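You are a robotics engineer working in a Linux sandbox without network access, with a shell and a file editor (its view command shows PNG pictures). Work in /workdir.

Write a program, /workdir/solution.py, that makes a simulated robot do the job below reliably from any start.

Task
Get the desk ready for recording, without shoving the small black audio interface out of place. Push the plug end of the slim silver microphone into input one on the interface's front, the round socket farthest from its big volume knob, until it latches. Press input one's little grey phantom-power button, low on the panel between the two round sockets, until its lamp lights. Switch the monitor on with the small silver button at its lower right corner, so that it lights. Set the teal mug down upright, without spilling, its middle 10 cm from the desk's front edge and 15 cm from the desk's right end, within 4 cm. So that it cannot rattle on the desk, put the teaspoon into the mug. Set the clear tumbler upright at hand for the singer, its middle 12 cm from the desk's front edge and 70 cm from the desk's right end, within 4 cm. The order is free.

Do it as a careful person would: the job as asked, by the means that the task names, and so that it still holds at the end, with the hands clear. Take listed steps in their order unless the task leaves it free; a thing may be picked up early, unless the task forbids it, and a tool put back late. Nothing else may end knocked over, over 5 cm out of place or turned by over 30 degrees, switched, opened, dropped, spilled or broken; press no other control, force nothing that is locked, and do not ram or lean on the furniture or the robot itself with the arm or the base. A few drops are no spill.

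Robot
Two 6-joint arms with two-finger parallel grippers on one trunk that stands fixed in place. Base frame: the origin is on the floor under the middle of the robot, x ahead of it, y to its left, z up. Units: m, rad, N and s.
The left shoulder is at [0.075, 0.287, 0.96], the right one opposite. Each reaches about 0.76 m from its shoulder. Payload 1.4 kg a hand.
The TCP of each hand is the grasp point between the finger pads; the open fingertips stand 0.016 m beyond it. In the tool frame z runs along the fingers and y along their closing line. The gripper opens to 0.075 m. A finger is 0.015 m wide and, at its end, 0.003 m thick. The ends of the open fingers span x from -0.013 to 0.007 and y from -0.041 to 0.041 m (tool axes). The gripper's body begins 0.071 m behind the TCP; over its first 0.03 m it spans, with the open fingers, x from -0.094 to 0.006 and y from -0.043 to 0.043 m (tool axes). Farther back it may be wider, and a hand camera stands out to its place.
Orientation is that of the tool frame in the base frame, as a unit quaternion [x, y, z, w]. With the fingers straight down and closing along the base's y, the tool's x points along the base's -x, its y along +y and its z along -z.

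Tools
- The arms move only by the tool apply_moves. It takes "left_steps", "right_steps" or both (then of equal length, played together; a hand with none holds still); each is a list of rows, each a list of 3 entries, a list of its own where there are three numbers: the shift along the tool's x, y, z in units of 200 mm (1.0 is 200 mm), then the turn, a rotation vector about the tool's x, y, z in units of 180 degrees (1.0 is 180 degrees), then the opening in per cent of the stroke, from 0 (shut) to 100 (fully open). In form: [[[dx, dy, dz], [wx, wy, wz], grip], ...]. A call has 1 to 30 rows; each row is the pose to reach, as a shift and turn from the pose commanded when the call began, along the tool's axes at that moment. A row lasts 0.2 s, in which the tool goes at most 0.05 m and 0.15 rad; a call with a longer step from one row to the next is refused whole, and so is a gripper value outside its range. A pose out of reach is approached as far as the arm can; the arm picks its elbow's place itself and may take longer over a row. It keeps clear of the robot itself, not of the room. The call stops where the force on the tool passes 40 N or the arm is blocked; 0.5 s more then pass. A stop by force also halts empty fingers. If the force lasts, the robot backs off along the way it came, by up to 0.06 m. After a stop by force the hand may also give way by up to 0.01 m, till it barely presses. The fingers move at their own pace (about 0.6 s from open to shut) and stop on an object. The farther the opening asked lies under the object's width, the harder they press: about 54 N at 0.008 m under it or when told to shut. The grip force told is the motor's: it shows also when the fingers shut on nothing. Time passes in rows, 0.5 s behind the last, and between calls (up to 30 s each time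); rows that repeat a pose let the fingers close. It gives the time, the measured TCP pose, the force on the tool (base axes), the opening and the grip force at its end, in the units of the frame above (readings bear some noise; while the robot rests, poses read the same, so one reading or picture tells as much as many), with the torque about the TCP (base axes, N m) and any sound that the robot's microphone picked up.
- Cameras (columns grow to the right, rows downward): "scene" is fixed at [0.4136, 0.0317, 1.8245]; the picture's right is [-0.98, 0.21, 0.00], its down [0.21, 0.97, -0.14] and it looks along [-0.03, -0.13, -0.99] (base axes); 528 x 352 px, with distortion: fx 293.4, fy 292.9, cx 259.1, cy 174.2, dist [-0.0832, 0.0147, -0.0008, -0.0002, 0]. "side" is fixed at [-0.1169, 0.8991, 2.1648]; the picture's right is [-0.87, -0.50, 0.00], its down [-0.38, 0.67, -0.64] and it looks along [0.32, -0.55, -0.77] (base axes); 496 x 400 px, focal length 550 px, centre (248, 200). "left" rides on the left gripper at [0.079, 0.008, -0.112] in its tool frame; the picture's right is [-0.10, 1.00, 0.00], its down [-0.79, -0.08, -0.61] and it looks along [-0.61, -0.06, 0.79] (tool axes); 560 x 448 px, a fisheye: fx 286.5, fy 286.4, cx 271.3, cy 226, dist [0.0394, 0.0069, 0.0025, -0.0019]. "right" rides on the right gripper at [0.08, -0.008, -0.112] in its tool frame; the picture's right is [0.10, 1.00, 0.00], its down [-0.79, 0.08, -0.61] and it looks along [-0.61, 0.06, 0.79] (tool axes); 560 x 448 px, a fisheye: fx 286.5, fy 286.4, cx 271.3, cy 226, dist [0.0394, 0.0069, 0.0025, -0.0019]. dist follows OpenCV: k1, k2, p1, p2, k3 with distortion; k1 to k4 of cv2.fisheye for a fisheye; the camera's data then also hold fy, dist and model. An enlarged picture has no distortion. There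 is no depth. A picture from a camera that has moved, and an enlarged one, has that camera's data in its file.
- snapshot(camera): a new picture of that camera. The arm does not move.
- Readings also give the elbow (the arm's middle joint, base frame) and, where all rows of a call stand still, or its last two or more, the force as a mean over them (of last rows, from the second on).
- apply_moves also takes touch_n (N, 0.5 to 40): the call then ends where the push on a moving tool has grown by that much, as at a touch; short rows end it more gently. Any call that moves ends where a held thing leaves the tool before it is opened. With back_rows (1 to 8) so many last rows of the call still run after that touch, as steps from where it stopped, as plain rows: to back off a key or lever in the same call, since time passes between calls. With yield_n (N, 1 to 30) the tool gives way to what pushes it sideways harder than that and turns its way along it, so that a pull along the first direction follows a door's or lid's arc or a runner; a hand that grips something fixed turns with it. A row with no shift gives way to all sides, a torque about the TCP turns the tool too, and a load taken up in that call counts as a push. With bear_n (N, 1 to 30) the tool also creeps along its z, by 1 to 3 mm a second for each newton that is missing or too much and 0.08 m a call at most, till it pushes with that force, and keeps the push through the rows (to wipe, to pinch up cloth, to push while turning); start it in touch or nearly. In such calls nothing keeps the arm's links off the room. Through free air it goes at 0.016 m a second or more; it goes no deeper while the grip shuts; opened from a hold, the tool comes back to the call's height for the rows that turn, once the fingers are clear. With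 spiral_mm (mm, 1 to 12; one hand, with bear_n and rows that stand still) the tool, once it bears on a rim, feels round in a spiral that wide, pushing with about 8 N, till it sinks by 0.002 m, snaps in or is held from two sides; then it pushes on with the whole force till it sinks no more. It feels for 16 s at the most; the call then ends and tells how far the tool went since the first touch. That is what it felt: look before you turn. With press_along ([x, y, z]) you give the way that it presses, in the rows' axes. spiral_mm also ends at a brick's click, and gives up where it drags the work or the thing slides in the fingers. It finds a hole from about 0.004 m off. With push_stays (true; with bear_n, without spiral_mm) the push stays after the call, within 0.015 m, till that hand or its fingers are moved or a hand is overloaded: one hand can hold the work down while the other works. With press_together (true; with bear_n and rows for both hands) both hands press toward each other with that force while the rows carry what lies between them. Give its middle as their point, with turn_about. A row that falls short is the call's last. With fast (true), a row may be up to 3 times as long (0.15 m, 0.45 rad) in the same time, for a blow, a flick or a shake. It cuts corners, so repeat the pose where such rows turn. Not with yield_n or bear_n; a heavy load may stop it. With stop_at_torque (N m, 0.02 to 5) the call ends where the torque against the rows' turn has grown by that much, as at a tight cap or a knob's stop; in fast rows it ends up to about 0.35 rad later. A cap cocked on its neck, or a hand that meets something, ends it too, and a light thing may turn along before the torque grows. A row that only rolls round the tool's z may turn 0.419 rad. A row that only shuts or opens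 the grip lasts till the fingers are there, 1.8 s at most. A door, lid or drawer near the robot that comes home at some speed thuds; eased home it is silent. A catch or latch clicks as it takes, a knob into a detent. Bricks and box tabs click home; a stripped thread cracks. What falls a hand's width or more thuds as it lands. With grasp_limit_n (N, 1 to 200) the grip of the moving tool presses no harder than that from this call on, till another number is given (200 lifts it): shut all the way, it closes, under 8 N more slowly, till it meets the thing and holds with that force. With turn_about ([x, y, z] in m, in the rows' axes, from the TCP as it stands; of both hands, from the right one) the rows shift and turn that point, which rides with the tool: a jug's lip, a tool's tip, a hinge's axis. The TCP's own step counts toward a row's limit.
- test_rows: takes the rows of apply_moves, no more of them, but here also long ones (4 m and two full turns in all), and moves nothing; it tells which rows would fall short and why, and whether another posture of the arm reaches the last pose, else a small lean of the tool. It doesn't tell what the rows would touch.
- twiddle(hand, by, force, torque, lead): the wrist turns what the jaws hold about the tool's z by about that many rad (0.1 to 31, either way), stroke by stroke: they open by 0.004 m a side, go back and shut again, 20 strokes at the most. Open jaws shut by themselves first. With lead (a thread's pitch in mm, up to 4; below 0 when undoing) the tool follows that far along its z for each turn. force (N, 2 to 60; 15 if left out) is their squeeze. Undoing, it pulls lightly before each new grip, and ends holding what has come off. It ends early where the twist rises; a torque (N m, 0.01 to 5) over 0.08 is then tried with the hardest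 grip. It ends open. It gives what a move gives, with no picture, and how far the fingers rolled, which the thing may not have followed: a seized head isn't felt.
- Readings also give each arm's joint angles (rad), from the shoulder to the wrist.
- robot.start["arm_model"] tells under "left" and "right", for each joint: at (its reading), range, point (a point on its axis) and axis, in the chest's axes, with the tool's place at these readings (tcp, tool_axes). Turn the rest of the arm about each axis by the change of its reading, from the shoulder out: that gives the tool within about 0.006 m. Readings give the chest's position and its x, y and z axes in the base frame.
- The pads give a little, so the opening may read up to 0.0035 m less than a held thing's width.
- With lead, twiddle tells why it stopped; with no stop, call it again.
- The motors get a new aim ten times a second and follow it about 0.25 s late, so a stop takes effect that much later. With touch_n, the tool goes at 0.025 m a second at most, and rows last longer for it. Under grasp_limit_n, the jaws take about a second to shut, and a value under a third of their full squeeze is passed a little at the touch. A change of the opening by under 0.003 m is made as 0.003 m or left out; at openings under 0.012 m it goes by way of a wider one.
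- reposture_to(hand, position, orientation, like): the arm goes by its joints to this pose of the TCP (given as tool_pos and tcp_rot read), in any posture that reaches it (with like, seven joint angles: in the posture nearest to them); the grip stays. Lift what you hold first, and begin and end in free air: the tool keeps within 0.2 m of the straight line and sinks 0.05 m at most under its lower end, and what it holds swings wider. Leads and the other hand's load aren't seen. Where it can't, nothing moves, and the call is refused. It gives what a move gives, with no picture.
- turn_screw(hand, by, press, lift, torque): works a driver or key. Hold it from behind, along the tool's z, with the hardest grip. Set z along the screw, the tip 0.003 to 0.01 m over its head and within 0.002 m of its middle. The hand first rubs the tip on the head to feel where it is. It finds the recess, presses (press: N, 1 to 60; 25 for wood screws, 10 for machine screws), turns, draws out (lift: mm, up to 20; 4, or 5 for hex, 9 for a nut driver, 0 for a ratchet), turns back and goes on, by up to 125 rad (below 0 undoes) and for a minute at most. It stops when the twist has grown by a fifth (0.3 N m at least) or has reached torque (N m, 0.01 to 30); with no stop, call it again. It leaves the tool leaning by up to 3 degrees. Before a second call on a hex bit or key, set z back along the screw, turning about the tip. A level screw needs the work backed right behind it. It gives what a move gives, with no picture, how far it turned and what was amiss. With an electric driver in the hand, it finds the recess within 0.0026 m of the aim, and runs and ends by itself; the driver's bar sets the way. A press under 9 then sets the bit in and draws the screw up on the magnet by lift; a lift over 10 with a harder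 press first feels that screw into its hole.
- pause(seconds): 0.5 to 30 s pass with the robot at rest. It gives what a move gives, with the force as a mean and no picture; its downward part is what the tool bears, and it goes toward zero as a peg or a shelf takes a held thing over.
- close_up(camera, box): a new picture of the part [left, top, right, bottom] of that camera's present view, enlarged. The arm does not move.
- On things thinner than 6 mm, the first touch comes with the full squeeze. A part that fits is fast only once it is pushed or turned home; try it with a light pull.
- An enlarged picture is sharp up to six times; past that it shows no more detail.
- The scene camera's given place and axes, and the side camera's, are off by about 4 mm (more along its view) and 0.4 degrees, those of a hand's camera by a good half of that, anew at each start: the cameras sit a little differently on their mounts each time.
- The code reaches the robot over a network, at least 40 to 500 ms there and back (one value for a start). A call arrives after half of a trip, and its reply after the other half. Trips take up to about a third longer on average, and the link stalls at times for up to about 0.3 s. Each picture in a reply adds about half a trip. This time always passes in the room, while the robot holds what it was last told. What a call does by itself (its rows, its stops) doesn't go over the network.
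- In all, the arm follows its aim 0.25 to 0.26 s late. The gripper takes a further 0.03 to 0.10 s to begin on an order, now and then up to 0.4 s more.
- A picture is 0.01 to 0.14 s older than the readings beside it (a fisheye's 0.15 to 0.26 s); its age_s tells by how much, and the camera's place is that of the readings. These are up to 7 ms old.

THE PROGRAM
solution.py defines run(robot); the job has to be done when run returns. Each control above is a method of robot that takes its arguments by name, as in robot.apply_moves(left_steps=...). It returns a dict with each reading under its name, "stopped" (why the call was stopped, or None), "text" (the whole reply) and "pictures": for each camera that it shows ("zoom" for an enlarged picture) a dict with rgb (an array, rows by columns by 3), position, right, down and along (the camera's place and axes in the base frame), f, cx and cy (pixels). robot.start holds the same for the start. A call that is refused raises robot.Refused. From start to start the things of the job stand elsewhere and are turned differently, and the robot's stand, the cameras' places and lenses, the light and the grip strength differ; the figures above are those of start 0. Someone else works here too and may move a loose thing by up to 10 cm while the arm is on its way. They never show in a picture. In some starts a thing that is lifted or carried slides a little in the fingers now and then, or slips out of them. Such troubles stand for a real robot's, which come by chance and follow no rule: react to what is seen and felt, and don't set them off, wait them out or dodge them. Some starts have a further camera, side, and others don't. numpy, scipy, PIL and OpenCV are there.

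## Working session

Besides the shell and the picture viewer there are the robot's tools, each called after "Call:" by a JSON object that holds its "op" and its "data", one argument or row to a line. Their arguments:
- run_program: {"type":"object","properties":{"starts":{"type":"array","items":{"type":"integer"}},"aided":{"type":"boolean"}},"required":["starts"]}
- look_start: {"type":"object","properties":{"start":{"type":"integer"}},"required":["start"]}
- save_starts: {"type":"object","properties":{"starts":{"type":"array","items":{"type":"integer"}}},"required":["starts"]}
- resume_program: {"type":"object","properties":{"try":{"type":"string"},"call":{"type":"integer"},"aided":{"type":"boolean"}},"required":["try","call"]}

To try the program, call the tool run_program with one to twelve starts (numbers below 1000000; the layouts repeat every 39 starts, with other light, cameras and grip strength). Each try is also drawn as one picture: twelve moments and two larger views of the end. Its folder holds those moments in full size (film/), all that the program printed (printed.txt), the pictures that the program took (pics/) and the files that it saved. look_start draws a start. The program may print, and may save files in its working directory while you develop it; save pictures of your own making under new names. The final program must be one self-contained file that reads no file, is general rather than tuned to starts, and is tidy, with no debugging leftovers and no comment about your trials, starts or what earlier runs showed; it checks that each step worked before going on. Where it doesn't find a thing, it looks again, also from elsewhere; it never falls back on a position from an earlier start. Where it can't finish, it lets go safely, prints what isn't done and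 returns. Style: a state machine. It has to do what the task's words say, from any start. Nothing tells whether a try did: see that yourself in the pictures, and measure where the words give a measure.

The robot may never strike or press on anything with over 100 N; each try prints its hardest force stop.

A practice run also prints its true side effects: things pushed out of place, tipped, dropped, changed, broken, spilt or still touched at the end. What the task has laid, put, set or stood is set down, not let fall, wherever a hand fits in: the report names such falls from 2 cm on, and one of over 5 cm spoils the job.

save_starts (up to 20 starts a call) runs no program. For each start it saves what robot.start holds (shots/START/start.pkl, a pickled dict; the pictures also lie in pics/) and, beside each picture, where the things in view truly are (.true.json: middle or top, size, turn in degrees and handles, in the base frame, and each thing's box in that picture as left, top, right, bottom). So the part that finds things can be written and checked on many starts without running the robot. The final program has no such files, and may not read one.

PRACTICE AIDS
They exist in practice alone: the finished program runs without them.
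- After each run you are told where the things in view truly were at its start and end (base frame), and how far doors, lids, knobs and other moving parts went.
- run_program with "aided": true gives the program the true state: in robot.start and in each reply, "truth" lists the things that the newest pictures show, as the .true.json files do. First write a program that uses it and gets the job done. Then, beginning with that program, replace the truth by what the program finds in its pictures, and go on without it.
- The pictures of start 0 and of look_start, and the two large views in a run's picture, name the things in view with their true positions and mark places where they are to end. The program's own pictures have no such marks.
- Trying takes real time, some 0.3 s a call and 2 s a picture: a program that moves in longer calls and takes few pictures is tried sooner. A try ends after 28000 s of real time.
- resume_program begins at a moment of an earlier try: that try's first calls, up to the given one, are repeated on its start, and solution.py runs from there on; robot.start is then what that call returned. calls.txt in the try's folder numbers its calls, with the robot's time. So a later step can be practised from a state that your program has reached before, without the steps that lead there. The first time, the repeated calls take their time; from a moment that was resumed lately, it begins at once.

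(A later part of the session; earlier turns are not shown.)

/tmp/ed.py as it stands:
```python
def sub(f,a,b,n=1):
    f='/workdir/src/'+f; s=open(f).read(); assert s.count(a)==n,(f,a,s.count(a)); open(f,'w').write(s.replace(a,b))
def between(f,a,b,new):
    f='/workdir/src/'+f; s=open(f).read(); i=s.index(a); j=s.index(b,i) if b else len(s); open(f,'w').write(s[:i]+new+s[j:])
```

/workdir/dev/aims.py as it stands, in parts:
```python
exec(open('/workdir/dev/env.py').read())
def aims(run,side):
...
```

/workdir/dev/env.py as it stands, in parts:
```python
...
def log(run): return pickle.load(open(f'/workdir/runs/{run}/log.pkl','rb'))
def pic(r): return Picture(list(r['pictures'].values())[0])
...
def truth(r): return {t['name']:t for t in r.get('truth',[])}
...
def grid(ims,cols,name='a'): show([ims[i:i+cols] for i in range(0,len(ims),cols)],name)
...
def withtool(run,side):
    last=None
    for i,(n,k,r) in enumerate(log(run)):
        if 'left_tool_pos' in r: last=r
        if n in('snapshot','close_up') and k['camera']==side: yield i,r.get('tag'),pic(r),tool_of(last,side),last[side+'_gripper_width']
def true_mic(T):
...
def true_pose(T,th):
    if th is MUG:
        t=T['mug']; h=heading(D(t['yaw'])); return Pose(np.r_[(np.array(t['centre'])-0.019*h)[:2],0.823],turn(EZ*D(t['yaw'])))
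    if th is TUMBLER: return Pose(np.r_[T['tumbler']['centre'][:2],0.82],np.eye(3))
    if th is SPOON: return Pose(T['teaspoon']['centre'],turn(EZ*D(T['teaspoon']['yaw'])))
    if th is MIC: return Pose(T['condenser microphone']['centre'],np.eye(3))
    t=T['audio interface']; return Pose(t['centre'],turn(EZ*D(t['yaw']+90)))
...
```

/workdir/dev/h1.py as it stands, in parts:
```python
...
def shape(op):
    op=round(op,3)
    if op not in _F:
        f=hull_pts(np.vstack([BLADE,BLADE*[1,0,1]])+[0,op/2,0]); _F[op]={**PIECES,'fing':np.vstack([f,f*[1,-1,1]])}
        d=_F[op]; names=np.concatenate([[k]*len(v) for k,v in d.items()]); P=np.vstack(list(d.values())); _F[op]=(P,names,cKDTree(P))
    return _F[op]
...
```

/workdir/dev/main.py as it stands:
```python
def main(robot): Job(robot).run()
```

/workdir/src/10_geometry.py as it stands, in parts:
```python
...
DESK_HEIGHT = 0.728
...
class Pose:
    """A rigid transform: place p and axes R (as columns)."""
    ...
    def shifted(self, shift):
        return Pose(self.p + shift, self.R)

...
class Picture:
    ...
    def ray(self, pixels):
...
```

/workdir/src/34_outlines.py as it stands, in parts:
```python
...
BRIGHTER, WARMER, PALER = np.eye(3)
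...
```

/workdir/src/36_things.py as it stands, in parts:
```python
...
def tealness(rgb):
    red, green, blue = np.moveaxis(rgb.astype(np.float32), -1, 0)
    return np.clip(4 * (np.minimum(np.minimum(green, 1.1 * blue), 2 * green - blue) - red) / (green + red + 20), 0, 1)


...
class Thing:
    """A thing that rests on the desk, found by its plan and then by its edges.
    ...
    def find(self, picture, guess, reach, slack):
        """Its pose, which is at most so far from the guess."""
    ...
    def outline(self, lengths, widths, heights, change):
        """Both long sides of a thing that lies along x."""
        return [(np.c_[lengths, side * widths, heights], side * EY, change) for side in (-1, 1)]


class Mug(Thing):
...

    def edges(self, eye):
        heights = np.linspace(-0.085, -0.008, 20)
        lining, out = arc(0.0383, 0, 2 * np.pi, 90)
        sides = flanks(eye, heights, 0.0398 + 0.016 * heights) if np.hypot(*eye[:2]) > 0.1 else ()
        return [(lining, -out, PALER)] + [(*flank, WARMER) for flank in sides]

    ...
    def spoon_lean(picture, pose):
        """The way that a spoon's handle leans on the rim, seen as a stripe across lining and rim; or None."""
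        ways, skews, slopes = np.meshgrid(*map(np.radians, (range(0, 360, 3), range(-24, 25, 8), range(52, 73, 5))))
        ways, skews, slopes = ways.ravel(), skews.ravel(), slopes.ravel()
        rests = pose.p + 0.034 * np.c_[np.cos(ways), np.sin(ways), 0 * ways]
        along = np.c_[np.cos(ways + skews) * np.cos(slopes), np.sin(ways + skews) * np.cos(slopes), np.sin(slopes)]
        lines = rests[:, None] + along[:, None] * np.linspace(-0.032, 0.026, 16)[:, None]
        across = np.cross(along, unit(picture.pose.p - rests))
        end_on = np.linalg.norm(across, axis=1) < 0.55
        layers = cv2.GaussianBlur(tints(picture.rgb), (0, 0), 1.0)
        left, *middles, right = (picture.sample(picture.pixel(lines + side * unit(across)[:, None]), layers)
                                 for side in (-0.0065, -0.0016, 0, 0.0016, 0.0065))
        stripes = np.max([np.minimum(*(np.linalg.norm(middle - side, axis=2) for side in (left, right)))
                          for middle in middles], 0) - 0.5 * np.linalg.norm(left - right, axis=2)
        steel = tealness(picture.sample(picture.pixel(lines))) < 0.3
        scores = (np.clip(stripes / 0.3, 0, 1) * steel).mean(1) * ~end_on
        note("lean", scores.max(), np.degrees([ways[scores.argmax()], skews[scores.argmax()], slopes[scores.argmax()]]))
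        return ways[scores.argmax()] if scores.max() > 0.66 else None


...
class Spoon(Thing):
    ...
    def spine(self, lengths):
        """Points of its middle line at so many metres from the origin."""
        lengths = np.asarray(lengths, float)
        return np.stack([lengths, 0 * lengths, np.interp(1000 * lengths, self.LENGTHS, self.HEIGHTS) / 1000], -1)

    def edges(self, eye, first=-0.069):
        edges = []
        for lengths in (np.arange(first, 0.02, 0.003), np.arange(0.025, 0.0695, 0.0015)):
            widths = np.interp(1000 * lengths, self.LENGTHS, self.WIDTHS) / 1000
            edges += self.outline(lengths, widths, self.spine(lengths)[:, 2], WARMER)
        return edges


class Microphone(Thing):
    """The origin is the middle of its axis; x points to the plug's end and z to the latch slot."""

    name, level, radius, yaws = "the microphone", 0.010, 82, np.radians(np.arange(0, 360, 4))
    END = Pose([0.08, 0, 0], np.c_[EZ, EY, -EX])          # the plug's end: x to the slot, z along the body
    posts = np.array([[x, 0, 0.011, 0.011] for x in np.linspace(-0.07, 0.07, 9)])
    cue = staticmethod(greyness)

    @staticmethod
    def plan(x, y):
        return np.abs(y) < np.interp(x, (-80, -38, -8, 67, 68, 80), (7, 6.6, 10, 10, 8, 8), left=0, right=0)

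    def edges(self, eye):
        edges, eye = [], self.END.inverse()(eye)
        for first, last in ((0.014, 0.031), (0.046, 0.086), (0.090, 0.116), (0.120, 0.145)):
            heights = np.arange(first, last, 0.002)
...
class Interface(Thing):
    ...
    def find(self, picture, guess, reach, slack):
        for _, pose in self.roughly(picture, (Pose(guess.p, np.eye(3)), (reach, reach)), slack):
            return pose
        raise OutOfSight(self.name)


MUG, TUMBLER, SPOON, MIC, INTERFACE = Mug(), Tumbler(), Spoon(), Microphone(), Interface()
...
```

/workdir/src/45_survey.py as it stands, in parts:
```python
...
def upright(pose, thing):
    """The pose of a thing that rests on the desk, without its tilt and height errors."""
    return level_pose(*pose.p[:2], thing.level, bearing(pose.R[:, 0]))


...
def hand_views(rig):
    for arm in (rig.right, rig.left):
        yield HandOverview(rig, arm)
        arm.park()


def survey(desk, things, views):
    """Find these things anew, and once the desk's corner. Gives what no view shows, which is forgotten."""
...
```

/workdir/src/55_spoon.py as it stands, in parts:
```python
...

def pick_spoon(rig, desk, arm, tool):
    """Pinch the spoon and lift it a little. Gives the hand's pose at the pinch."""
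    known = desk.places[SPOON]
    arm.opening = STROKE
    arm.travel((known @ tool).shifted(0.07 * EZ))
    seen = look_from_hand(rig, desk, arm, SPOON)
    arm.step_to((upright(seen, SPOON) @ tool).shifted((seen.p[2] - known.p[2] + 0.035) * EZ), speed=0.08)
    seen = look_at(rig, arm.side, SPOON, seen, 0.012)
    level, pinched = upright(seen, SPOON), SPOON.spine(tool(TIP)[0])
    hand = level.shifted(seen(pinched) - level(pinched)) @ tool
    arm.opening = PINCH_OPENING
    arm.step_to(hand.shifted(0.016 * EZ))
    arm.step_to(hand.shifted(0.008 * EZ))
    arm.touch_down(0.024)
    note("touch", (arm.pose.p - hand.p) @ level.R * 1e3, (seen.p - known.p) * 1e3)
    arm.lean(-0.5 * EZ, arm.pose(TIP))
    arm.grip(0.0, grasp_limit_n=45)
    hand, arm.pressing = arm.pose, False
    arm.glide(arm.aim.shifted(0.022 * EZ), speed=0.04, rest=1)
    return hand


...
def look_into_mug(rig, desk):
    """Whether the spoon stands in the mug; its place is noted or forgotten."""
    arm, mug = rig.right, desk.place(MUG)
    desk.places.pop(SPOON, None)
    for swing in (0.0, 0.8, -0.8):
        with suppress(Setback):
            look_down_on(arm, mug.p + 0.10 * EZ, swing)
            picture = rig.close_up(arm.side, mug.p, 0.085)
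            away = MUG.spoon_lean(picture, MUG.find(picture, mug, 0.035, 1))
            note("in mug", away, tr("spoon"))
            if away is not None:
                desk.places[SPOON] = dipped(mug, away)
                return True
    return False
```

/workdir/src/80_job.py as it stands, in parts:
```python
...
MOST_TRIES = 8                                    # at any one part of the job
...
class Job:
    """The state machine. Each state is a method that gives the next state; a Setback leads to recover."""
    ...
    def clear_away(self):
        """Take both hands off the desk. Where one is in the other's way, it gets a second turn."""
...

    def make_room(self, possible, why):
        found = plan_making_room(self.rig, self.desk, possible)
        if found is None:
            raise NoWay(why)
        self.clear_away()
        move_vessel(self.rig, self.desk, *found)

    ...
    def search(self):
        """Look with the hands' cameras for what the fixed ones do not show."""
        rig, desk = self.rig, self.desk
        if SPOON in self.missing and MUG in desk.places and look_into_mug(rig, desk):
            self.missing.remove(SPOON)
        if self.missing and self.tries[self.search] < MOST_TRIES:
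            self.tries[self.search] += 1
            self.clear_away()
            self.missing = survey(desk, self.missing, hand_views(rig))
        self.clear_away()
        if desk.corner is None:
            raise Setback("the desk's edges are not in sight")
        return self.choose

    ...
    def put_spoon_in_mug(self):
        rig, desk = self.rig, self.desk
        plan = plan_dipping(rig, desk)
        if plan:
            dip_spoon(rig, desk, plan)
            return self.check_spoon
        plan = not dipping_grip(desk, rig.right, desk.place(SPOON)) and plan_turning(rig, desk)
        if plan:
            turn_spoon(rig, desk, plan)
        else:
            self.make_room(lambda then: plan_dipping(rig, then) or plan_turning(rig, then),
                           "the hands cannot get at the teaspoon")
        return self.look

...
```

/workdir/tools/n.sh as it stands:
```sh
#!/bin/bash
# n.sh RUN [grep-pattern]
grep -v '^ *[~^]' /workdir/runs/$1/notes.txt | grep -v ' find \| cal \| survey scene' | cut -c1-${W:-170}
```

```bash
cd /workdir && cat runs/0[4-6]*/notes.txt | grep -E " touch \[.*\] \[" | sed -E 's/.*\] \[(.*)\]/\1/' | awk '{print $3}' | sort -n | awk '{printf "%s ",$1}'; echo; cat runs/0[4-6]*/notes.txt | grep -E "held teaspoon" | awk '{print $5}' | sort -n | awk '{printf "%s ",$1}'; echo; grep -l "stopped in row.*held thing" runs/0[3-6]*/notes.txt | wc -l; ls -d runs/0[3-6]* | wc -l; grep -h "SETBACK" runs/0{37,41,46,50,62}*/notes.txt | cut -d' ' -f4- | cut -c1-70 | sort | uniq -c | sort -rn
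```

```text
-28.5 -15.2 -12.3 -12.2 -9.5 -9.1 -8.6 -8.3 -7.9 -7.4 -7.2 -6.6 -6.6 -6.5 -6.5 -6.2 -6.1 -6. -5.6 -5.6 -5.5 -5.4 -5.3 -4.8 -4.5 -4.4 -4.1 -4.1 -3.9 -3.8 -3.8 -3.7 -3.6 -3.4 -3.1 -3. -2.5 -2.4 -2.3 -2.2 -2.1 -1.9 -1.8 -1.6 -1.2 -1.1 -1. -0.9 -0.8 -0.7 -0.5 -0.2 -0.1 0. 0.1 0.4 0.9 1.0 1.1 1.2 1.2 1.3 1.3 1.4 1.4 1.5 1.8 2. 2.0 2.0 2.1 2.2 2.2 2.4 2.5 2.6 2.7 2.9 3.0 3.1 3.2 3.2 3.7 3.9 4.1 
0.25 0.25 0.292 0.325 0.325 0.342 0.342 0.358 0.358 0.367 0.367 0.376 0.385 0.39 0.392 0.417 0.417 0.431 0.433 0.433 0.441 0.45 0.45 0.451 0.452 0.455 0.458 0.458 0.465 0.471 0.481 0.481 0.485 0.486 0.496 0.505 0.509 0.513 0.517 0.518 0.518 0.526 0.527 0.538 0.538 0.539 0.542 0.542 0.545 0.547 0.548 0.548 0.549 0.549 0.55 0.553 0.556 0.559 0.56 0.564 0.564 0.566 0.567 0.569 0.573 0.573 0.574 0.575 0.575 0.578 0.579 0.58 0.58 0.586 0.586 0.588 0.59 0.591 0.596 0.598 0.598 0.598 0.6 0.602 0.604 0.605 0.607 0.608 0.609 0.623 0.623 0.625 0.625 0.627 0.633 0.636 0.636 0.64 0.642 0.643 0.645 0.65 0.667 0.667 0.67 0.675 0.687 0.702 0.72 0.731 0.731 0.742 0.752 0.764 
2
169
     25 the right arm stopped early: stopped in row 10 (right hand): the arm w
     21 the right arm stopped early: stopped in row 8 (right hand): the arm wa
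     19 the right arm stopped early: stopped in row 15 (right hand): the arm w
     15 the right arm stopped early: stopped in row 16 (right hand): the arm w
     14 the teaspoon is not in sight
     11 the tumbler is not in sight
      8 the left arm cannot reach [0.81 0.14 0.86]
      8 the interface's panel is not in sight
      7 the right hand has run into something
      7 the left arm stopped early: out of reach
      4 the right arm stopped early: stopped in row 17 (right hand): the arm w
      3 the teaspoon is not in the hand
      2 the right arm stopped early: stopped in row 9 (right hand): the arm wa
      2 the right arm stopped early: stopped in row 14 (right hand): the arm w
      2 the right arm stopped early: out of reach
      2 the plug has not latched
      2 the monitor's button is not in sight
      1 the tumbler has slipped in the hand
      1 the teaspoon is not seen in the mug
      1 the right arm stopped early: stopped in row 17 (right hand): the held 
      1 the right arm stopped early: stopped in row 1 (right hand): the held t
      1 the plug does not find the socket
```

```bash
cd /workdir && cat > /tmp/e2.py <<'EOF'
exec(open('/tmp/ed.py').read())
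sub('36_things.py', '''            edges += self.outline(lengths, widths, self.spine(lengths)[:, 2], WARMER)
        return edges

''', '''            edges += self.outline(lengths, widths, self.spine(lengths)[:, 2], WARMER)
        return edges

    def exactly(self, picture, guess, slack):
        """A spoon that seems to lie under the desk's top is an overturned one."""
        pose, share = super().exactly(picture, guess, slack)
        if pose.p[2] < DESK_HEIGHT + self.level - 0.013:
            return Thing.exactly(OverturnedSpoon(), picture, guess, slack)
        return pose, share


class OverturnedSpoon(Spoon):
    """Its handle stands up, and its bowl looks slim, as it mirrors the wood all round."""

    WIDTHS = (1, 3.6, 4.5, 4.6, 4.4, 4, 2.8, 2.2, 2.2, 5.3, 9.6, 11.8, 12.1, 11, 8.3, 4.3, 1)
    HEIGHTS = (11, 11, 11, 10.7, 8.9, 5.6, -2.2, -5.6, -5.5, -2.6, -2.6, -2.6, -2.6, -2.6, -2.6, -2.6, -2.6)
    rolls = (0.0,)

''')
sub('36_things.py', '''    def edges(self, eye, first=-0.069):
        edges = []
        for lengths in (np.arange(first, 0.02, 0.003),''', '''    def edges(self, eye):
        edges = []
        for lengths in (np.arange(-0.069, 0.02, 0.003),''')
EOF
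python3 /tmp/e2.py; cat > /tmp/t62.py <<'EOF'
exec(open('/workdir/dev/env.py').read())
import os
for run in sorted(os.listdir('runs')):
    if not run.startswith('062'): continue
    L=log(run)
    idx=[i for i,(n,k,r) in enumerate(L) if n=='close_up' and k['camera'] in('right','left') and 'pick_spoon' in r.get('by',[])]
    for i in idx[:6]:
        n,k,r=L[i]; p=pic(r); T=truth(r)
        if 'teaspoon' not in T: continue
        g=upright(true_pose(T,SPOON),SPOON); g=g.shifted([0.006,-0.004,0])
        try: pose=SPOON.find(p,g,0.035,1); print(run,i,T['teaspoon']['tilt'],np.round((pose.p-g.p)*1e3+[6,-4,0]))
        except Setback as e: print(run,i,e)
EOF
python3 /tmp/t62.py
```

```text
062_start235 26 0 [-0.  3.  1.]
062_start235 28 4 [ 1.  5. -4.]
062_start235 46 0 [-0.  4.  2.]
062_start235 48 0 [-1.  5. -0.]
062_start236 26 0 [-2. -2. -2.]
062_start236 28 0 [ -0.  -5. -11.]
062_start237 26 0 [-6.  2.  4.]
062_start237 28 0 [-6.  2.  3.]
062_start238 26 0 [-4.  6. -1.]
062_start238 28 0 [-2.  6. -3.]
062_start238 54 176 [-7.  5. -6.]
062_start238 56 176 [-3.  6. -0.]
062_start238 69 176 [-7.  5. -8.]
062_start238 71 176 [-3.  5.  0.]
062_start239 26 0 [-6. -3. -9.]
062_start239 28 0 [-3. -1. -4.]
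062_start245 25 0 [ 9.  6. -2.]
062_start245 27 0 [ 7.  7. -5.]
062_start245 59 18 [  4.  16. -12.]
062_start245 61 the teaspoon is not in sight
062_start252 27 0 [-5. -3. -7.]
062_start252 29 0 [-2. -4. -6.]
062_start252 61 0 [-7. -1.  4.]
062_start252 63 0 [-5. -2.  3.]
062_start253 26 0 [-3. -5.  4.]
062_start253 28 0 [-1. -4. -2.]
062_start256 26 0 [ 0. -4.  4.]
062_start256 28 0 [ 2. -4. -3.]
062_start267 28 0 [ 1. 12. -4.]
062_start267 30 0 [-2. 15. -5.]
062_start267 63 18 [ 0.  6. -6.]
062_start267 65 18 [-2.  7. -4.]
062_start268 25 0 [2. 1. 3.]
062_start268 27 0 [ 5. -3. -3.]
062_start268 60 0 [-3.  0.  1.]
062_start268 62 0 [-3. -0. -5.]
062_start271 26 0 [ 0. -2.  2.]
062_start271 28 0 [ 1. -3.  2.]
```

```bash
cd /workdir && for f in runs/0{37,41,46,50,62}*/notes.txt; do grep -H " lean " $f | awk '{print $1,$4}' | sed 's/runs.//;s/.notes.txt//' | tr '\n' ' '; echo; done | awk 'NF' | cut -c1-200 | head -70
```

```text
037_start45:#88 0.97069097 037_start45:#117 0.97370446 
037_start46:#57 0.8647734 037_start46:#86 0.9679606 
037_start47:#57 0.9717226 037_start47:#86 0.973701 
037_start49:#92 0.9277639 037_start49:#121 0.9597988 
037_start51:#56 0.8980938 037_start51:#85 0.9375 
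037_start52:#92 0.94510996 037_start52:#121 0.96344244 
041_start53:#90 0.94644415 041_start53:#119 1.0 
041_start54:#56 1.0 041_start54:#85 0.95196104 
041_start55:#72 0.9333501 041_start55:#101 0.9157258 
041_start56:#56 0.953166 041_start56:#85 0.92354965 
041_start57:#95 0.861214 041_start57:#124 0.91068083 
041_start58:#57 0.8235976 041_start58:#86 0.8173753 
041_start59:#55 0.959803 041_start59:#84 1.0 
041_start60:#55 0.915874 041_start60:#84 0.9435608 
041_start61:#57 0.8157207 041_start61:#86 0.95763326 
041_start62:#57 0.90240526 041_start62:#86 0.92258215 
041_start63:#92 0.79402155 041_start63:#121 0.92956626 
041_start64:#113 0.93808705 041_start64:#142 0.9375 
046_start100:#56 0.79683477 046_start100:#85 0.9744338 
046_start136:#58 0.8125 046_start136:#87 0.8560358 
046_start65:#58 1.0 046_start65:#87 0.998256 
046_start66:#59 0.985439 046_start66:#88 1.0 
046_start67:#57 0.9033892 046_start67:#86 0.9339007 
046_start68:#57 0.9736025 046_start68:#86 0.9724175 
046_start69:#55 1.0 046_start69:#84 1.0 
046_start70:#77 0.97334635 046_start70:#102 0.9648372 
046_start71:#105 1.0 046_start71:#134 0.9959792 
046_start89:#137 0.941102 046_start89:#166 0.99807596 
046_start92:#89 0.9429221 046_start92:#118 0.96869314 
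046_start96:#94 0.8840653 046_start96:#123 0.91835904 
050_start128:#128 0.8446268 050_start128:#157 0.8013676 
050_start135:#93 0.9093682 050_start135:#122 0.9050461 
050_start139:#55 0.80110115 050_start139:#84 0.9557216 
050_start175:#56 0.8557377 050_start175:#85 0.99443746 
050_start72:#122 0.93445784 050_start72:#151 1.0 
050_start73:#106 0.96889365 050_start73:#135 0.9551617 
050_start74:#58 0.77180946 050_start74:#87 0.88070077 
050_start75:#129 0.859447 050_start75:#158 0.9371597 
050_start76:#58 0.35882488 050_start76:#61 0.32751864 050_start76:#64 0.27724022 050_start76:#138 0.97681564 
050_start77:#54 0.88618696 050_start77:#83 1.0 
050_start78:#84 1.0 050_start78:#113 0.9766421 
050_start87:#92 0.8734201 050_start87:#121 0.89816844 
062_start235:#78 0.88994956 062_start235:#107 0.98788923 
062_start236:#55 0.8627007 062_start236:#84 0.9375 
062_start237:#58 0.9649417 062_start237:#87 1.0 
062_start239:#55 0.9338535 062_start239:#84 0.936069 
062_start245:#108 0.23652163 062_start245:#111 0.6467439 062_start245:#114 0.36182514 062_start245:#158 0.23128125 062_start245:#161 0.6512395 062_start245:#164 0.32392192 062_start245:#209 0.26983422
062_start252:#92 0.9125798 062_start252:#121 0.87662214 
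062_start253:#56 0.83207774 062_start253:#85 0.8162868 
062_start256:#57 0.8891804 062_start256:#86 0.84616673 
062_start267:#91 0.99024504 062_start267:#120 0.9782249 
062_start268:#91 0.90027314 062_start268:#120 0.9668831 
062_start271:#58 0.8733696 062_start271:#87 0.9831231 062_start271:#304 1.0 
```

```bash
cd /workdir && W=150 tools/n.sh 062_start245 | sed -n 1,50p; cat > /tmp/t60.py <<'EOF'
exec(open('/workdir/dev/env.py').read())
L=log('062_start245')
ims=[]
for i in (61,108,111,114):
    n,k,r=L[i]; p=pic(r); T=truth(r); print(i,n,k,T.get('teaspoon'))
    ims.append(cv2.resize(p.rgb,None,fx=500/p.rgb.shape[1],fy=500/p.rgb.shape[1]))
grid(ims,2)
EOF
python3 /tmp/t60.py
```

```text
#0 t0 == prepare
#14 t20 == look
#18 t20 corner scene [ 0.355 -0.43   0.728]y0 err [ 0.3 -10.2]
#22 t20 == choose
#22 t20 == put_spoon_in_mug
#33 t50 touch [ 6.1 -0.4 2.6] [ 4.7 17.6 -3.1]
#37 t54 held teaspoon 0.292 [-8.6 0.5 -0.8] [-7. -4. -1.] 0.005
#46 t69 == look
#50 t78 realign [3. 8.6 0. ]
#55 t78 == choose
#55 t78 == put_spoon_in_mug
#66 t101 touch [-4.  4.7 8.7] [ -3.3 15.6 -12.2]
#80 t126 dip [15.5 -1.5 18.6] [8.1 1.8 4.2] <spoon [0.481, -0.323, 0.8] y-172.0 t99>
#81 t126 wall 1
#82 t128 SETBACK the right arm stopped early: out of reach
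#82 t128 == recover
#82 t128 == look
#86 t136 realign [ 3.3 16.8 0. ]
#105 t136 survey side teaspoon None
#105 t136 == search
#108 t155 lean 0.23652163 [129. -24. 67.]
#108 t155 in mug None <spoon [0.418, -0.317, 0.8] y-27.0 t114>
#111 t159 lean 0.6467439 [168. -24. 57.]
#111 t159 in mug None <spoon [0.418, -0.317, 0.8] y-27.0 t114>
#114 t165 lean 0.36182514 [162. 24. 52.]
#114 t165 in mug None <spoon [0.418, -0.317, 0.8] y-27.0 t114>
#125 t178 survey right teaspoon None
#135 t200 survey left teaspoon None
#138 t214 == choose
#138 t214 == put_spoon_in_mug
#138 t214 SETBACK the teaspoon is not in sight
#138 t214 == recover
#138 t214 == look
#155 t214 survey side teaspoon None
#155 t214 == search
#158 t233 lean 0.23128125 [123. -24. 72.]
#158 t233 in mug None <spoon [0.418, -0.317, 0.8] y-27.0 t114>
#161 t237 lean 0.6512395 [168. -24. 57.]
#161 t237 in mug None <spoon [0.418, -0.317, 0.8] y-27.0 t114>
#164 t243 lean 0.32392192 [189. 24. 72.]
#164 t243 in mug None <spoon [0.418, -0.317, 0.8] y-27.0 t114>
#175 t255 survey right teaspoon None
#186 t277 survey left teaspoon None
#189 t293 == choose
#189 t293 == put_spoon_in_mug
#189 t293 SETBACK the teaspoon is not in sight
#189 t293 == recover
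#189 t293 == look
#206 t293 survey side teaspoon None
#206 t293 == search
61 close_up {'camera': 'right', 'box': [226, 0, 333, 272]} {'name': 'teaspoon', 'centre': [0.446, -0.176, 0.735], 'size': [0.14, 0.029, 0.014], 'yaw': -103.0, 'tilt': 18, 'foot_top_z': [0.724, 0.747], 'handles': [[0.45, -0.157, 0.735]]}
108 close_up {'camera': 'right', 'box': [165, 17, 384, 218]} {'name': 'teaspoon', 'centre': [0.418, -0.317, 0.8], 'size': [0.14, 0.029, 0.014], 'yaw': -27.0, 'tilt': 114, 'foot_top_z': [0.734, 0.867], 'handles': [[0.411, -0.314, 0.818]]}
111 close_up {'camera': 'right', 'box': [165, 21, 385, 225]} {'name': 'teaspoon', 'centre': [0.418, -0.317, 0.8], 'size': [0.14, 0.029, 0.014], 'yaw': -27.0, 'tilt': 114, 'foot_top_z': [0.734, 0.867], 'handles': [[0.411, -0.314, 0.818]]}
114 close_up {'camera': 'right', 'box': [162, 21, 382, 225]} {'name': 'teaspoon', 'centre': [0.418, -0.317, 0.8], 'size': [0.14, 0.029, 0.014], 'yaw': -27.0, 'tilt': 114, 'foot_top_z': [0.734, 0.867], 'handles': [[0.411, -0.314, 0.818]]}
```

View /workdir/view/a.png

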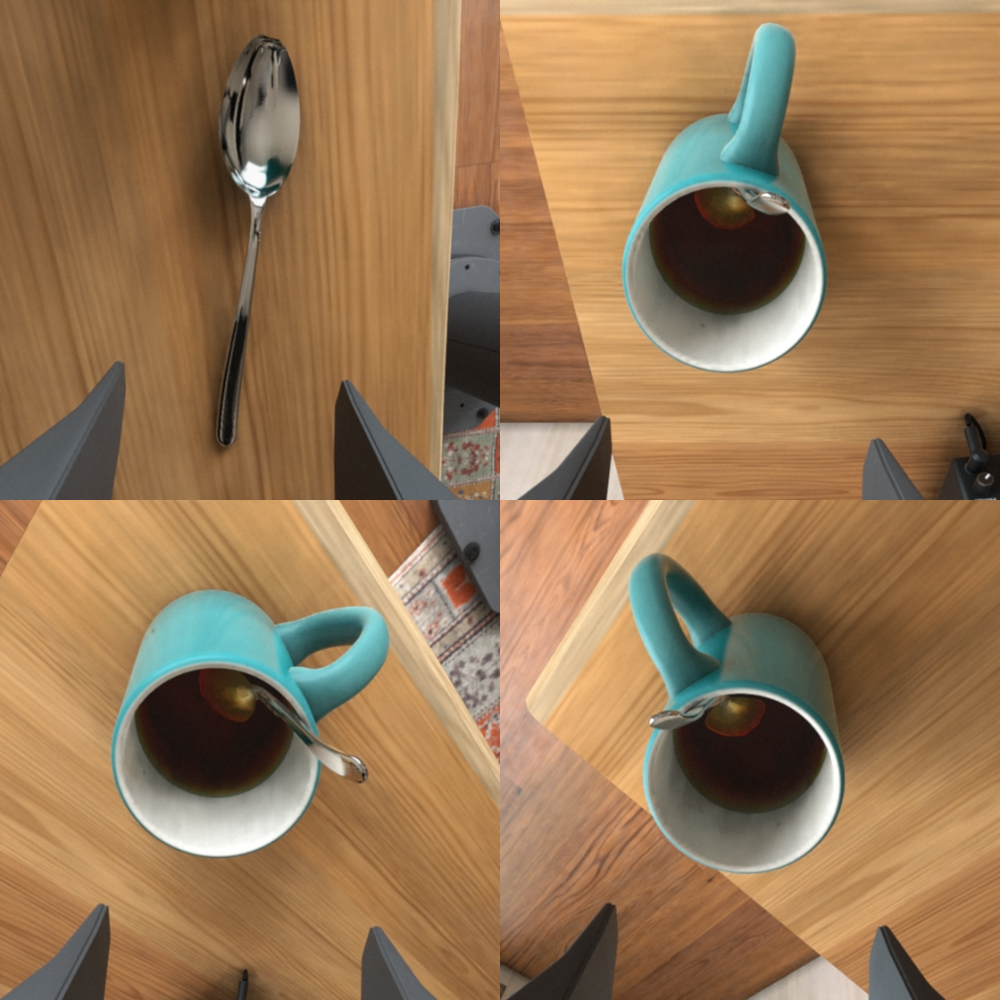

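```bash
cd /workdir && cat > /tmp/t63.py <<'EOF'
exec(open('/workdir/dev/env.py').read())
import os
sc=[]
def note(*a):
    if a[0]=='lean': sc.append(float(a[1]))
for run in sorted(os.listdir('runs')):
    if run[:3] not in ('062','050','046'): continue
    L=log(run)
    idx=[i for i,(n,k,r) in enumerate(L) if n=='close_up' and k['camera']=='right' and 'dip_spoon' in r.get('by',[]) and 'look_at' in r['by'] and 'pick_spoon' not in r['by']]
    for i in idx[:1]:
        p=pic(L[i][2])
        c=p.pose.p+p.pose.R[:,2]*((DESK_HEIGHT+MUG.level-p.pose.p[2])/p.pose.R[2,2])
        try: MUG.spoon_lean(p,MUG.find(p,Pose(c,np.eye(3)),0.06,1)); print(run,i,round(sc[-1],2),end='; ')
        except Setback: print(run,'-',end='; ')
print(np.sort(sc).round(2))
EOF
python3 /tmp/t63.py
```

```text
046_start100 -; 046_start136 -; 046_start65 -; 046_start66 -; 046_start67 -; 046_start68 -; 046_start69 -; 046_start70 -; 046_start71 -; 046_start89 -; 046_start92 -; 046_start96 -; 050_start128 -; 050_start135 -; 050_start139 -; 050_start175 -; 050_start72 -; 050_start73 -; 050_start74 -; 050_start75 -; 050_start76 -; 050_start77 -; 050_start78 -; 050_start87 -; 062_start235 -; 062_start236 -; 062_start237 -; 062_start239 -; 062_start245 -; 062_start252 -; 062_start253 -; 062_start256 -; 062_start267 -; 062_start268 -; 062_start271 -; []
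```

```bash
cd /workdir && cat > /tmp/t63.py <<'EOF'
exec(open('/workdir/dev/env.py').read())
import os
sc=[]
def note(*a):
    if a[0]=='lean': sc.append(float(a[1]))
for run in sorted(os.listdir('runs')):
    if run[:3] not in ('062','050','046'): continue
    L=log(run)
    idx=[i for i,(n,k,r) in enumerate(L) if n=='close_up' and k['camera']=='right' and 'dip_spoon' in r.get('by',[]) and 'look_at' in r['by'] and 'pick_spoon' not in r['by']]
    for i in idx[:1]:
        p=pic(L[i][2]); t=tealness(p.rgb)>0.4; yy,xx=np.nonzero(t)
        r=L[i][2]['pictures']['zoom']; ray=np.array(r['along'])+np.array(r['right'])*(xx.mean()-r['cx'])/r['f']+np.array(r['down'])*(yy.mean()-r['cy'])/r['f']
        c=p.pose.p+ray*((DESK_HEIGHT+MUG.level-p.pose.p[2])/ray[2])
        try: MUG.spoon_lean(p,MUG.find(p,Pose(c,np.eye(3)),0.07,1)); print(run,i,round(sc[-1],2),end='; ')
        except Setback: print(run,'-',end='; ')
print(np.sort(sc).round(2))
EOF
python3 /tmp/t63.py
```

```text
046_start100 41 0.57; 046_start136 43 0.29; 046_start65 43 0.37; 046_start66 44 0.38; 046_start67 42 0.41; 046_start68 42 0.31; 046_start69 40 0.33; 046_start70 42 0.37; 046_start71 90 0.36; 046_start89 123 0.52; 046_start92 74 0.41; 046_start96 79 0.36; 050_start128 114 0.52; 050_start135 78 0.38; 050_start139 40 0.67; 050_start175 41 0.4; 050_start72 107 0.38; 050_start73 92 0.39; 050_start74 43 0.55; 050_start75 114 0.45; 050_start76 43 0.35; 050_start77 39 0.34; 050_start78 69 0.32; 050_start87 77 0.3; 062_start235 63 0.24; 062_start236 40 0.27; 062_start237 43 0.4; 062_start239 40 0.37; 062_start245 73 0.39; 062_start252 77 0.45; 062_start253 41 0.34; 062_start256 42 0.32; 062_start267 77 0.36; 062_start268 76 0.28; 062_start271 43 0.27; [0.24 0.27 0.27 0.28 0.29 0.3  0.31 0.32 0.32 0.33 0.34 0.34 0.35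 0.36 0.36 0.36 0.37 0.37 0.37 0.38 0.38 0.38 0.39 0.39 0.4  0.4  0.41 0.41 0.45 0.45 0.52 0.52 0.55 0.57 0.67]
```

```bash
cd /workdir && cat > /tmp/e3.py <<'EOF'
exec(open('/tmp/ed.py').read())
sub('36_things.py', "scores.max() > 0.66 else", "scores.max() > 0.6 else")
sub('55_spoon.py', "for swing in (0.0, 0.8, -0.8):", "for swing in (0.0, 0.8, -0.8, 1.4, -1.4):")
between('80_job.py', "        if SPOON in self.missing and MUG in desk.places and look_into_mug", "        if desk.corner is None:", '''        self.survey_by_hand([thing for thing in self.missing if thing is not SPOON])
        if SPOON in self.missing and not (MUG in desk.places and look_into_mug(rig, desk)):
            self.survey_by_hand([SPOON])
        self.clear_away()
''')
sub('80_job.py', '''    def make_room(self, possible, why):''', '''    def survey_by_hand(self, things):
        if things and self.tries[self.search] < MOST_TRIES:
            self.tries[self.search] += 1
            self.clear_away()
            survey(self.desk, things, hand_views(self.rig))

    def make_room(self, possible, why):''')
EOF
python3 /tmp/e3.py && tools/mk.sh dev/main.py && python3 dev/p3.py "(0,0)" 2>&1 | tail -8
```

```text
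0 turn y80 ph70/0/-8 1s | 1 y80 ph70/0/-3 0s | 2 y80 ph70/0/-8 0s | 3 y80 ph70/0/-8 0s | 4 y80 ph70/0/-8 0s | 5 y80 ph70/0/-3 0s | 6 turn y75 ph70/0/-8 1s | 7 y80 ph70/0/-3 0s | 8 y80 ph70/0/-8 0s | 9 turn shift y80 ph65/0/-8 1s | 10 turn roomtum shift y80 ph65/0/-8 3s | 11 turn y65 ph70/0/-8 mon0.66 1s | 12 y80 ph70/0/-8 0s | 13 turn y80 ph70/0/-8 1s | 14 turn shift y80 ph65/8/-8 1s | 15 y75 ph70/0/-8 0s | 16 y80 ph70/0/-8 0s | 17 y80 ph70/0/-8 0s | 18 turn y75 ph70/0/-8 1s | 19 y65 ph70/0/-8 mon0.66 0s | 20 shift y80 ph65/0/-15 0s | 21 shift y80 ph65/0/-8 0s | 22 y75 ph70/0/-8 0s | 23 y75 ph70/0/-8 0s | 24 turn y75 ph70/0/-8 1s | 25 y80 ph70/0/-8 0s | 26 y80 ph70/0/-8 0s | 27 y80 ph70/0/-8 0s | 28 y75 ph70/0/-3 0s | 29 y80 ph70/0/-3 0s | 30 y80 ph65/0/-8 0s | 31 y80 ph70/0/-3 0s | 32 turn shift y80 ph65/0/-8 2s | 33 turn y80 ph65/0/-8 1s | 34 turn y80 ph70/0/-3 1s | 35 shift y80 ph65/0/-8 0s | 36 turn y80 ph70/0/-3 1s | 37 y80 ph65/0/-8 0s | 38 y80 ph70/0/-8 0s | 
```

```bash
cd /workdir; sed -n 36,50p runs/062_start238/calls.txt | cut -c1-150
```

```text
36 47.7 s apply_moves
37 49.1 s apply_moves
38 49.2 s close_up
39 50.3 s apply_moves
40 51.1 s apply_moves
41 52.1 s apply_moves
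42 52.9 s reposture_to
43 54.9 s apply_moves
44 58.3 s apply_moves
45 59.3 s apply_moves
46 60.1 s reposture_to
47 60.1 s close_up
48 60.4 s close_up
49 60.6 s close_up
50 60.8 s close_up
```

```bash
cd /workdir && cat dev/c1.py | head -30; cat tools/mk.sh
```

```text
def heard(rig): return rig.reply.get('heard','')
def calibrate(rig,arm):
    pic=rig.close_up(arm.side,arm.pose([[0.005,-0.04,0.013],[0.005,0.04,0.013]]),0.016)
    o=camera_offset(pic,arm.pose,arm.width); print(arm.side,'cam',None if o is None else o*1e3)
    if o is not None: arm.mount=arm.mount.shifted(o)
def lean(arm,q,force,at,speed=0.04,**k):
    aim=np.clip(q+arm.chain.give(arm.joints,force,at),arm.chain.low,arm.chain.high)
    return arm.run(arm.joint_path(arm.solve(arm.aim),aim),speed,spin=0.25,rest=2,**k)
def box(rig,robot):
    rig.snapshot('scene'); t=truth(robot.log[-1][2]).get('audio interface'); return t and (t['centre'],t['yaw'],t['tilt'])
def hold(rig,P,N,robot):
    R=rig.right; R.opening=0
    spot=P([0.03,0.0215,-0.05])
    for pitch in range(30,60,5):
        Rm=tool_turn(D(62),D(pitch)); p=Pose(spot-Rm@TIP,Rm)
        if R.chain.solve(p.shifted([0.01,0.01,0.03]),margin=0.05) is not None: break
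    swing(R,p.shifted([0,0,0.12])); R.glide(p.shifted([0,0,0.035]),speed=0.08); R.glide(p.shifted([0,0,0.02]),speed=0.03,rest=2)
    f0=R.force; a0=R.aim; z0=R.pose.p[2]; lead=R.lead()
    for i in range(1,12):
        R.run([a0.shifted([0,0,-0.004*i])],0.03,rest=1)
        if R.pose.p[2]-(z0-0.004*i)>0.004: break
    print('touch',((R.pose(TIP)-spot)*1e3).round(1),R.force-f0)
    for f in (2,3,4,6,9,14,N):
        st=lean(R,R.joints+lead,-f*EZ,R.pose(TIP)); print(f,st,((R.pose(TIP)-spot)*1e3).round(1),R.force-f0)
    print(box(rig,robot)); return lead
def approach(arm,pose,back,lead=None,rows=3,**k):
    q=arm.solve(pose); way=q-arm.solve(pose.shifted(back),q); way=np.sign(way)*np.maximum(np.abs(way),0.012+2*FRICTION_LAG)
    aim=q+(arm.lead() if lead is None else lead); F=arm.chain.forward
    arm.run([F(aim-way)],0.06,rest=1); arm.play([F(aim-way*(1-(i+1)/rows)) for i in range(rows)]+[F(aim)],**k)
    return (arm.pose.p-pose.p)*1e3
#!/bin/bash
# mk.sh dev/eN.py : builds an exploration solution.py
cd /workdir; cat src/[1-8]*.py dev/logger.py "$@" > solution.py; python3 -m py_compile solution.py
```

```bash
cd /workdir && grep -n -A12 "def resumed" dev/c1.py; cat > dev/r1.py <<'EOF'
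def main(robot):
    old=pickle.load(open('/workdir/runs/062_start238/log.pkl','rb'))
    now=robot.start; robot.start=old[0][2]
    job=Job(robot); job.rig.reply=now
    for s in (job.set_mug,job.switch_phantom_on,job.plug_in,job.set_tumbler,job.switch_monitor_on): job.tries[s]=99
    job.run()
EOF
tools/mk.sh dev/r1.py
```

```text
55:def resumed(robot,*parts):
56-    Lg=[]
57-    for run,call in zip(parts[::2],parts[1::2]): Lg+=pickle.load(open(f'/workdir/runs/{run}/log.pkl','rb'))[1 if Lg else 0:call+1]
58-    call=len(Lg); now=robot.start; robot.start=Lg[0][2]; rig=Rig(robot); T={}
59-    for n,k,r in Lg[1:call+1]:
60-        if 'left_tool_pos' in r: rig.reply=r
61-        T.update(truth(r))
62-        for s,a in rig.arms.items():
63-            if n=='reposture_to' and k['hand']==s: a.aim=Pose(k['position'],Rotation.from_quat(k['orientation']).as_matrix())
64-            if n=='apply_moves' and s+'_steps' in k:
65-                row=k[s+'_steps'][-1]; a.opening=row[2]/100*STROKE
66-                a.aim=a.pose if r['stopped'] else a.aim@Pose(np.array(row[0])*0.2,turn(np.array(row[1])*np.pi))
67-            if r.get('tag')=='cal' and k['camera']==s:
```

Call:
{"op": "resume_program", "data": {
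  "try": "062_start238",
  "call": 46,
  "aided": true
}}

```text
start 238: the program ran to its end; ended at 133 s after 62 calls; force stops 0; side effects: none; picture: runs/067_start238/film.png
truly, at the start (base frame, m): audio interface middle [0.555, -0.057, 0.761], turned -84.0 degrees; mug middle [0.429, -0.234, 0.775], turned -149.0 degrees; desk front top [0.385, 0.25, 0.728], turned -90.0 degrees; teaspoon middle [0.315, -0.277, 0.735], turned 86.0 degrees; tumbler middle [0.484, 0.251, 0.774], turned -27.0 degrees; condenser microphone middle [0.332, 0.2, 0.738], turned -90.0 degrees; input one gain knob middle [0.48, 0.003, 0.78], turned to 0.0 degrees (shut 0.0, open 270.0); input two gain knob middle [0.484, -0.04, 0.781], turned to 0.0 degrees (shut 0.0, open 270.0); monitor mix knob middle [0.487, -0.059, 0.78], turned to 135.0 degrees (shut 0.0, open 270.0); main volume knob middle [0.492, -0.129, 0.776], turned to 45.0 degrees (shut 0.0, open 270.0); memory card middle [0.546, 0.182, 0.729], turned -78.0 degrees; headphone plug middle [0.502, -0.158, 0.755], turned -84.0 degrees; enter key middle [0.584, 0.24, 0.736], slid to -0.0 (shut 0.0, open 0.002)
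truly, at the end (base frame, m): audio interface middle [0.555, -0.057, 0.761], turned -84.0 degrees; mug middle [0.429, -0.234, 0.775], turned -149.0 degrees; desk front top [0.385, 0.25, 0.728], turned -90.0 degrees; teaspoon middle [0.458, -0.224, 0.792], turned -166.0 degrees; tumbler middle [0.484, 0.251, 0.774], turned -27.0 degrees
truly, parts that move: input one gain knob turns from 0 (shut) to 270 (open) degrees: 0 at the start, 0 to 0 on the way, 0 at the end; input two gain knob turns from 0 (shut) to 270 (open) degrees: 0 at the start, 0 to 0 on the way, 0 at the end; monitor mix knob turns from 0 (shut) to 270 (open) degrees: 135 at the start, 135 to 135 on the way, 135 at the end; main volume knob turns from 0 (shut) to 270 (open) degrees: 45 at the start, 45 to 45 on the way, 45 at the end; enter key slides from 0 (shut) to 2 (open) mm: -0 at the start, -0 to -0 on the way, -0 at the end; monitor power button slides from 0 (shut) to 2 (open) mm: -0 at the start, -0 to -0 on the way, -0 at the end; input one phantom power button slides from 0 (shut) to 2 (open) mm: -0 at the start, -0 to -0 on the way, -0 at the end; right speaker power switch turns from -11 (shut) to 11 (open) degrees: -11 at the start, -11 to -11 on the way, -11 at the end
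Not done: the mug is not in its place; phantom power is not switched on; the microphone is not plugged in; the tumbler is not in its place; the monitor is not switched on.
```

```bash
cd /workdir && W=170 tools/n.sh 067_start238; tools/mk.sh dev/main.py
```

```text
#0 t0 == prepare
#14 t72 == look
#18 t72 corner scene [ 0.266 -0.416  0.728]y1 err [11.4 4.3]
#23 t72 == choose
#23 t72 == put_spoon_in_mug
#32 t93 touch [2. 2.8 6.2] [-15.3 -3.5 -6.8]
#36 t97 held teaspoon 0.518 [ 0.944 0.396 -0.503] [ 8. 11. 0.] 0.0079
#44 t109 held teaspoon 0.425 [-3.  0.6 -0.2] [-3. 6. -4.] 0.0079
#48 t117 dip [-0.29 -0.048 0.665] [-7.2 -9.7 1.7] <spoon [0.457, -0.224, 0.804] y-164.0 t127>
#49 t117 wall 1
#51 t121 == check_spoon
#55 t125 lean 0.9636224 [ 9. 24. 72.]
#55 t125 in mug 0.157 <spoon [0.458, -0.224, 0.792] y-166.0 t128>
#55 t125 == look
#58 t132 realign [-8.9 -1.5 0. ]
#62 t132 == choose
#62 t132 == finish
#62 t132 end real 111 cpu 10.9
```

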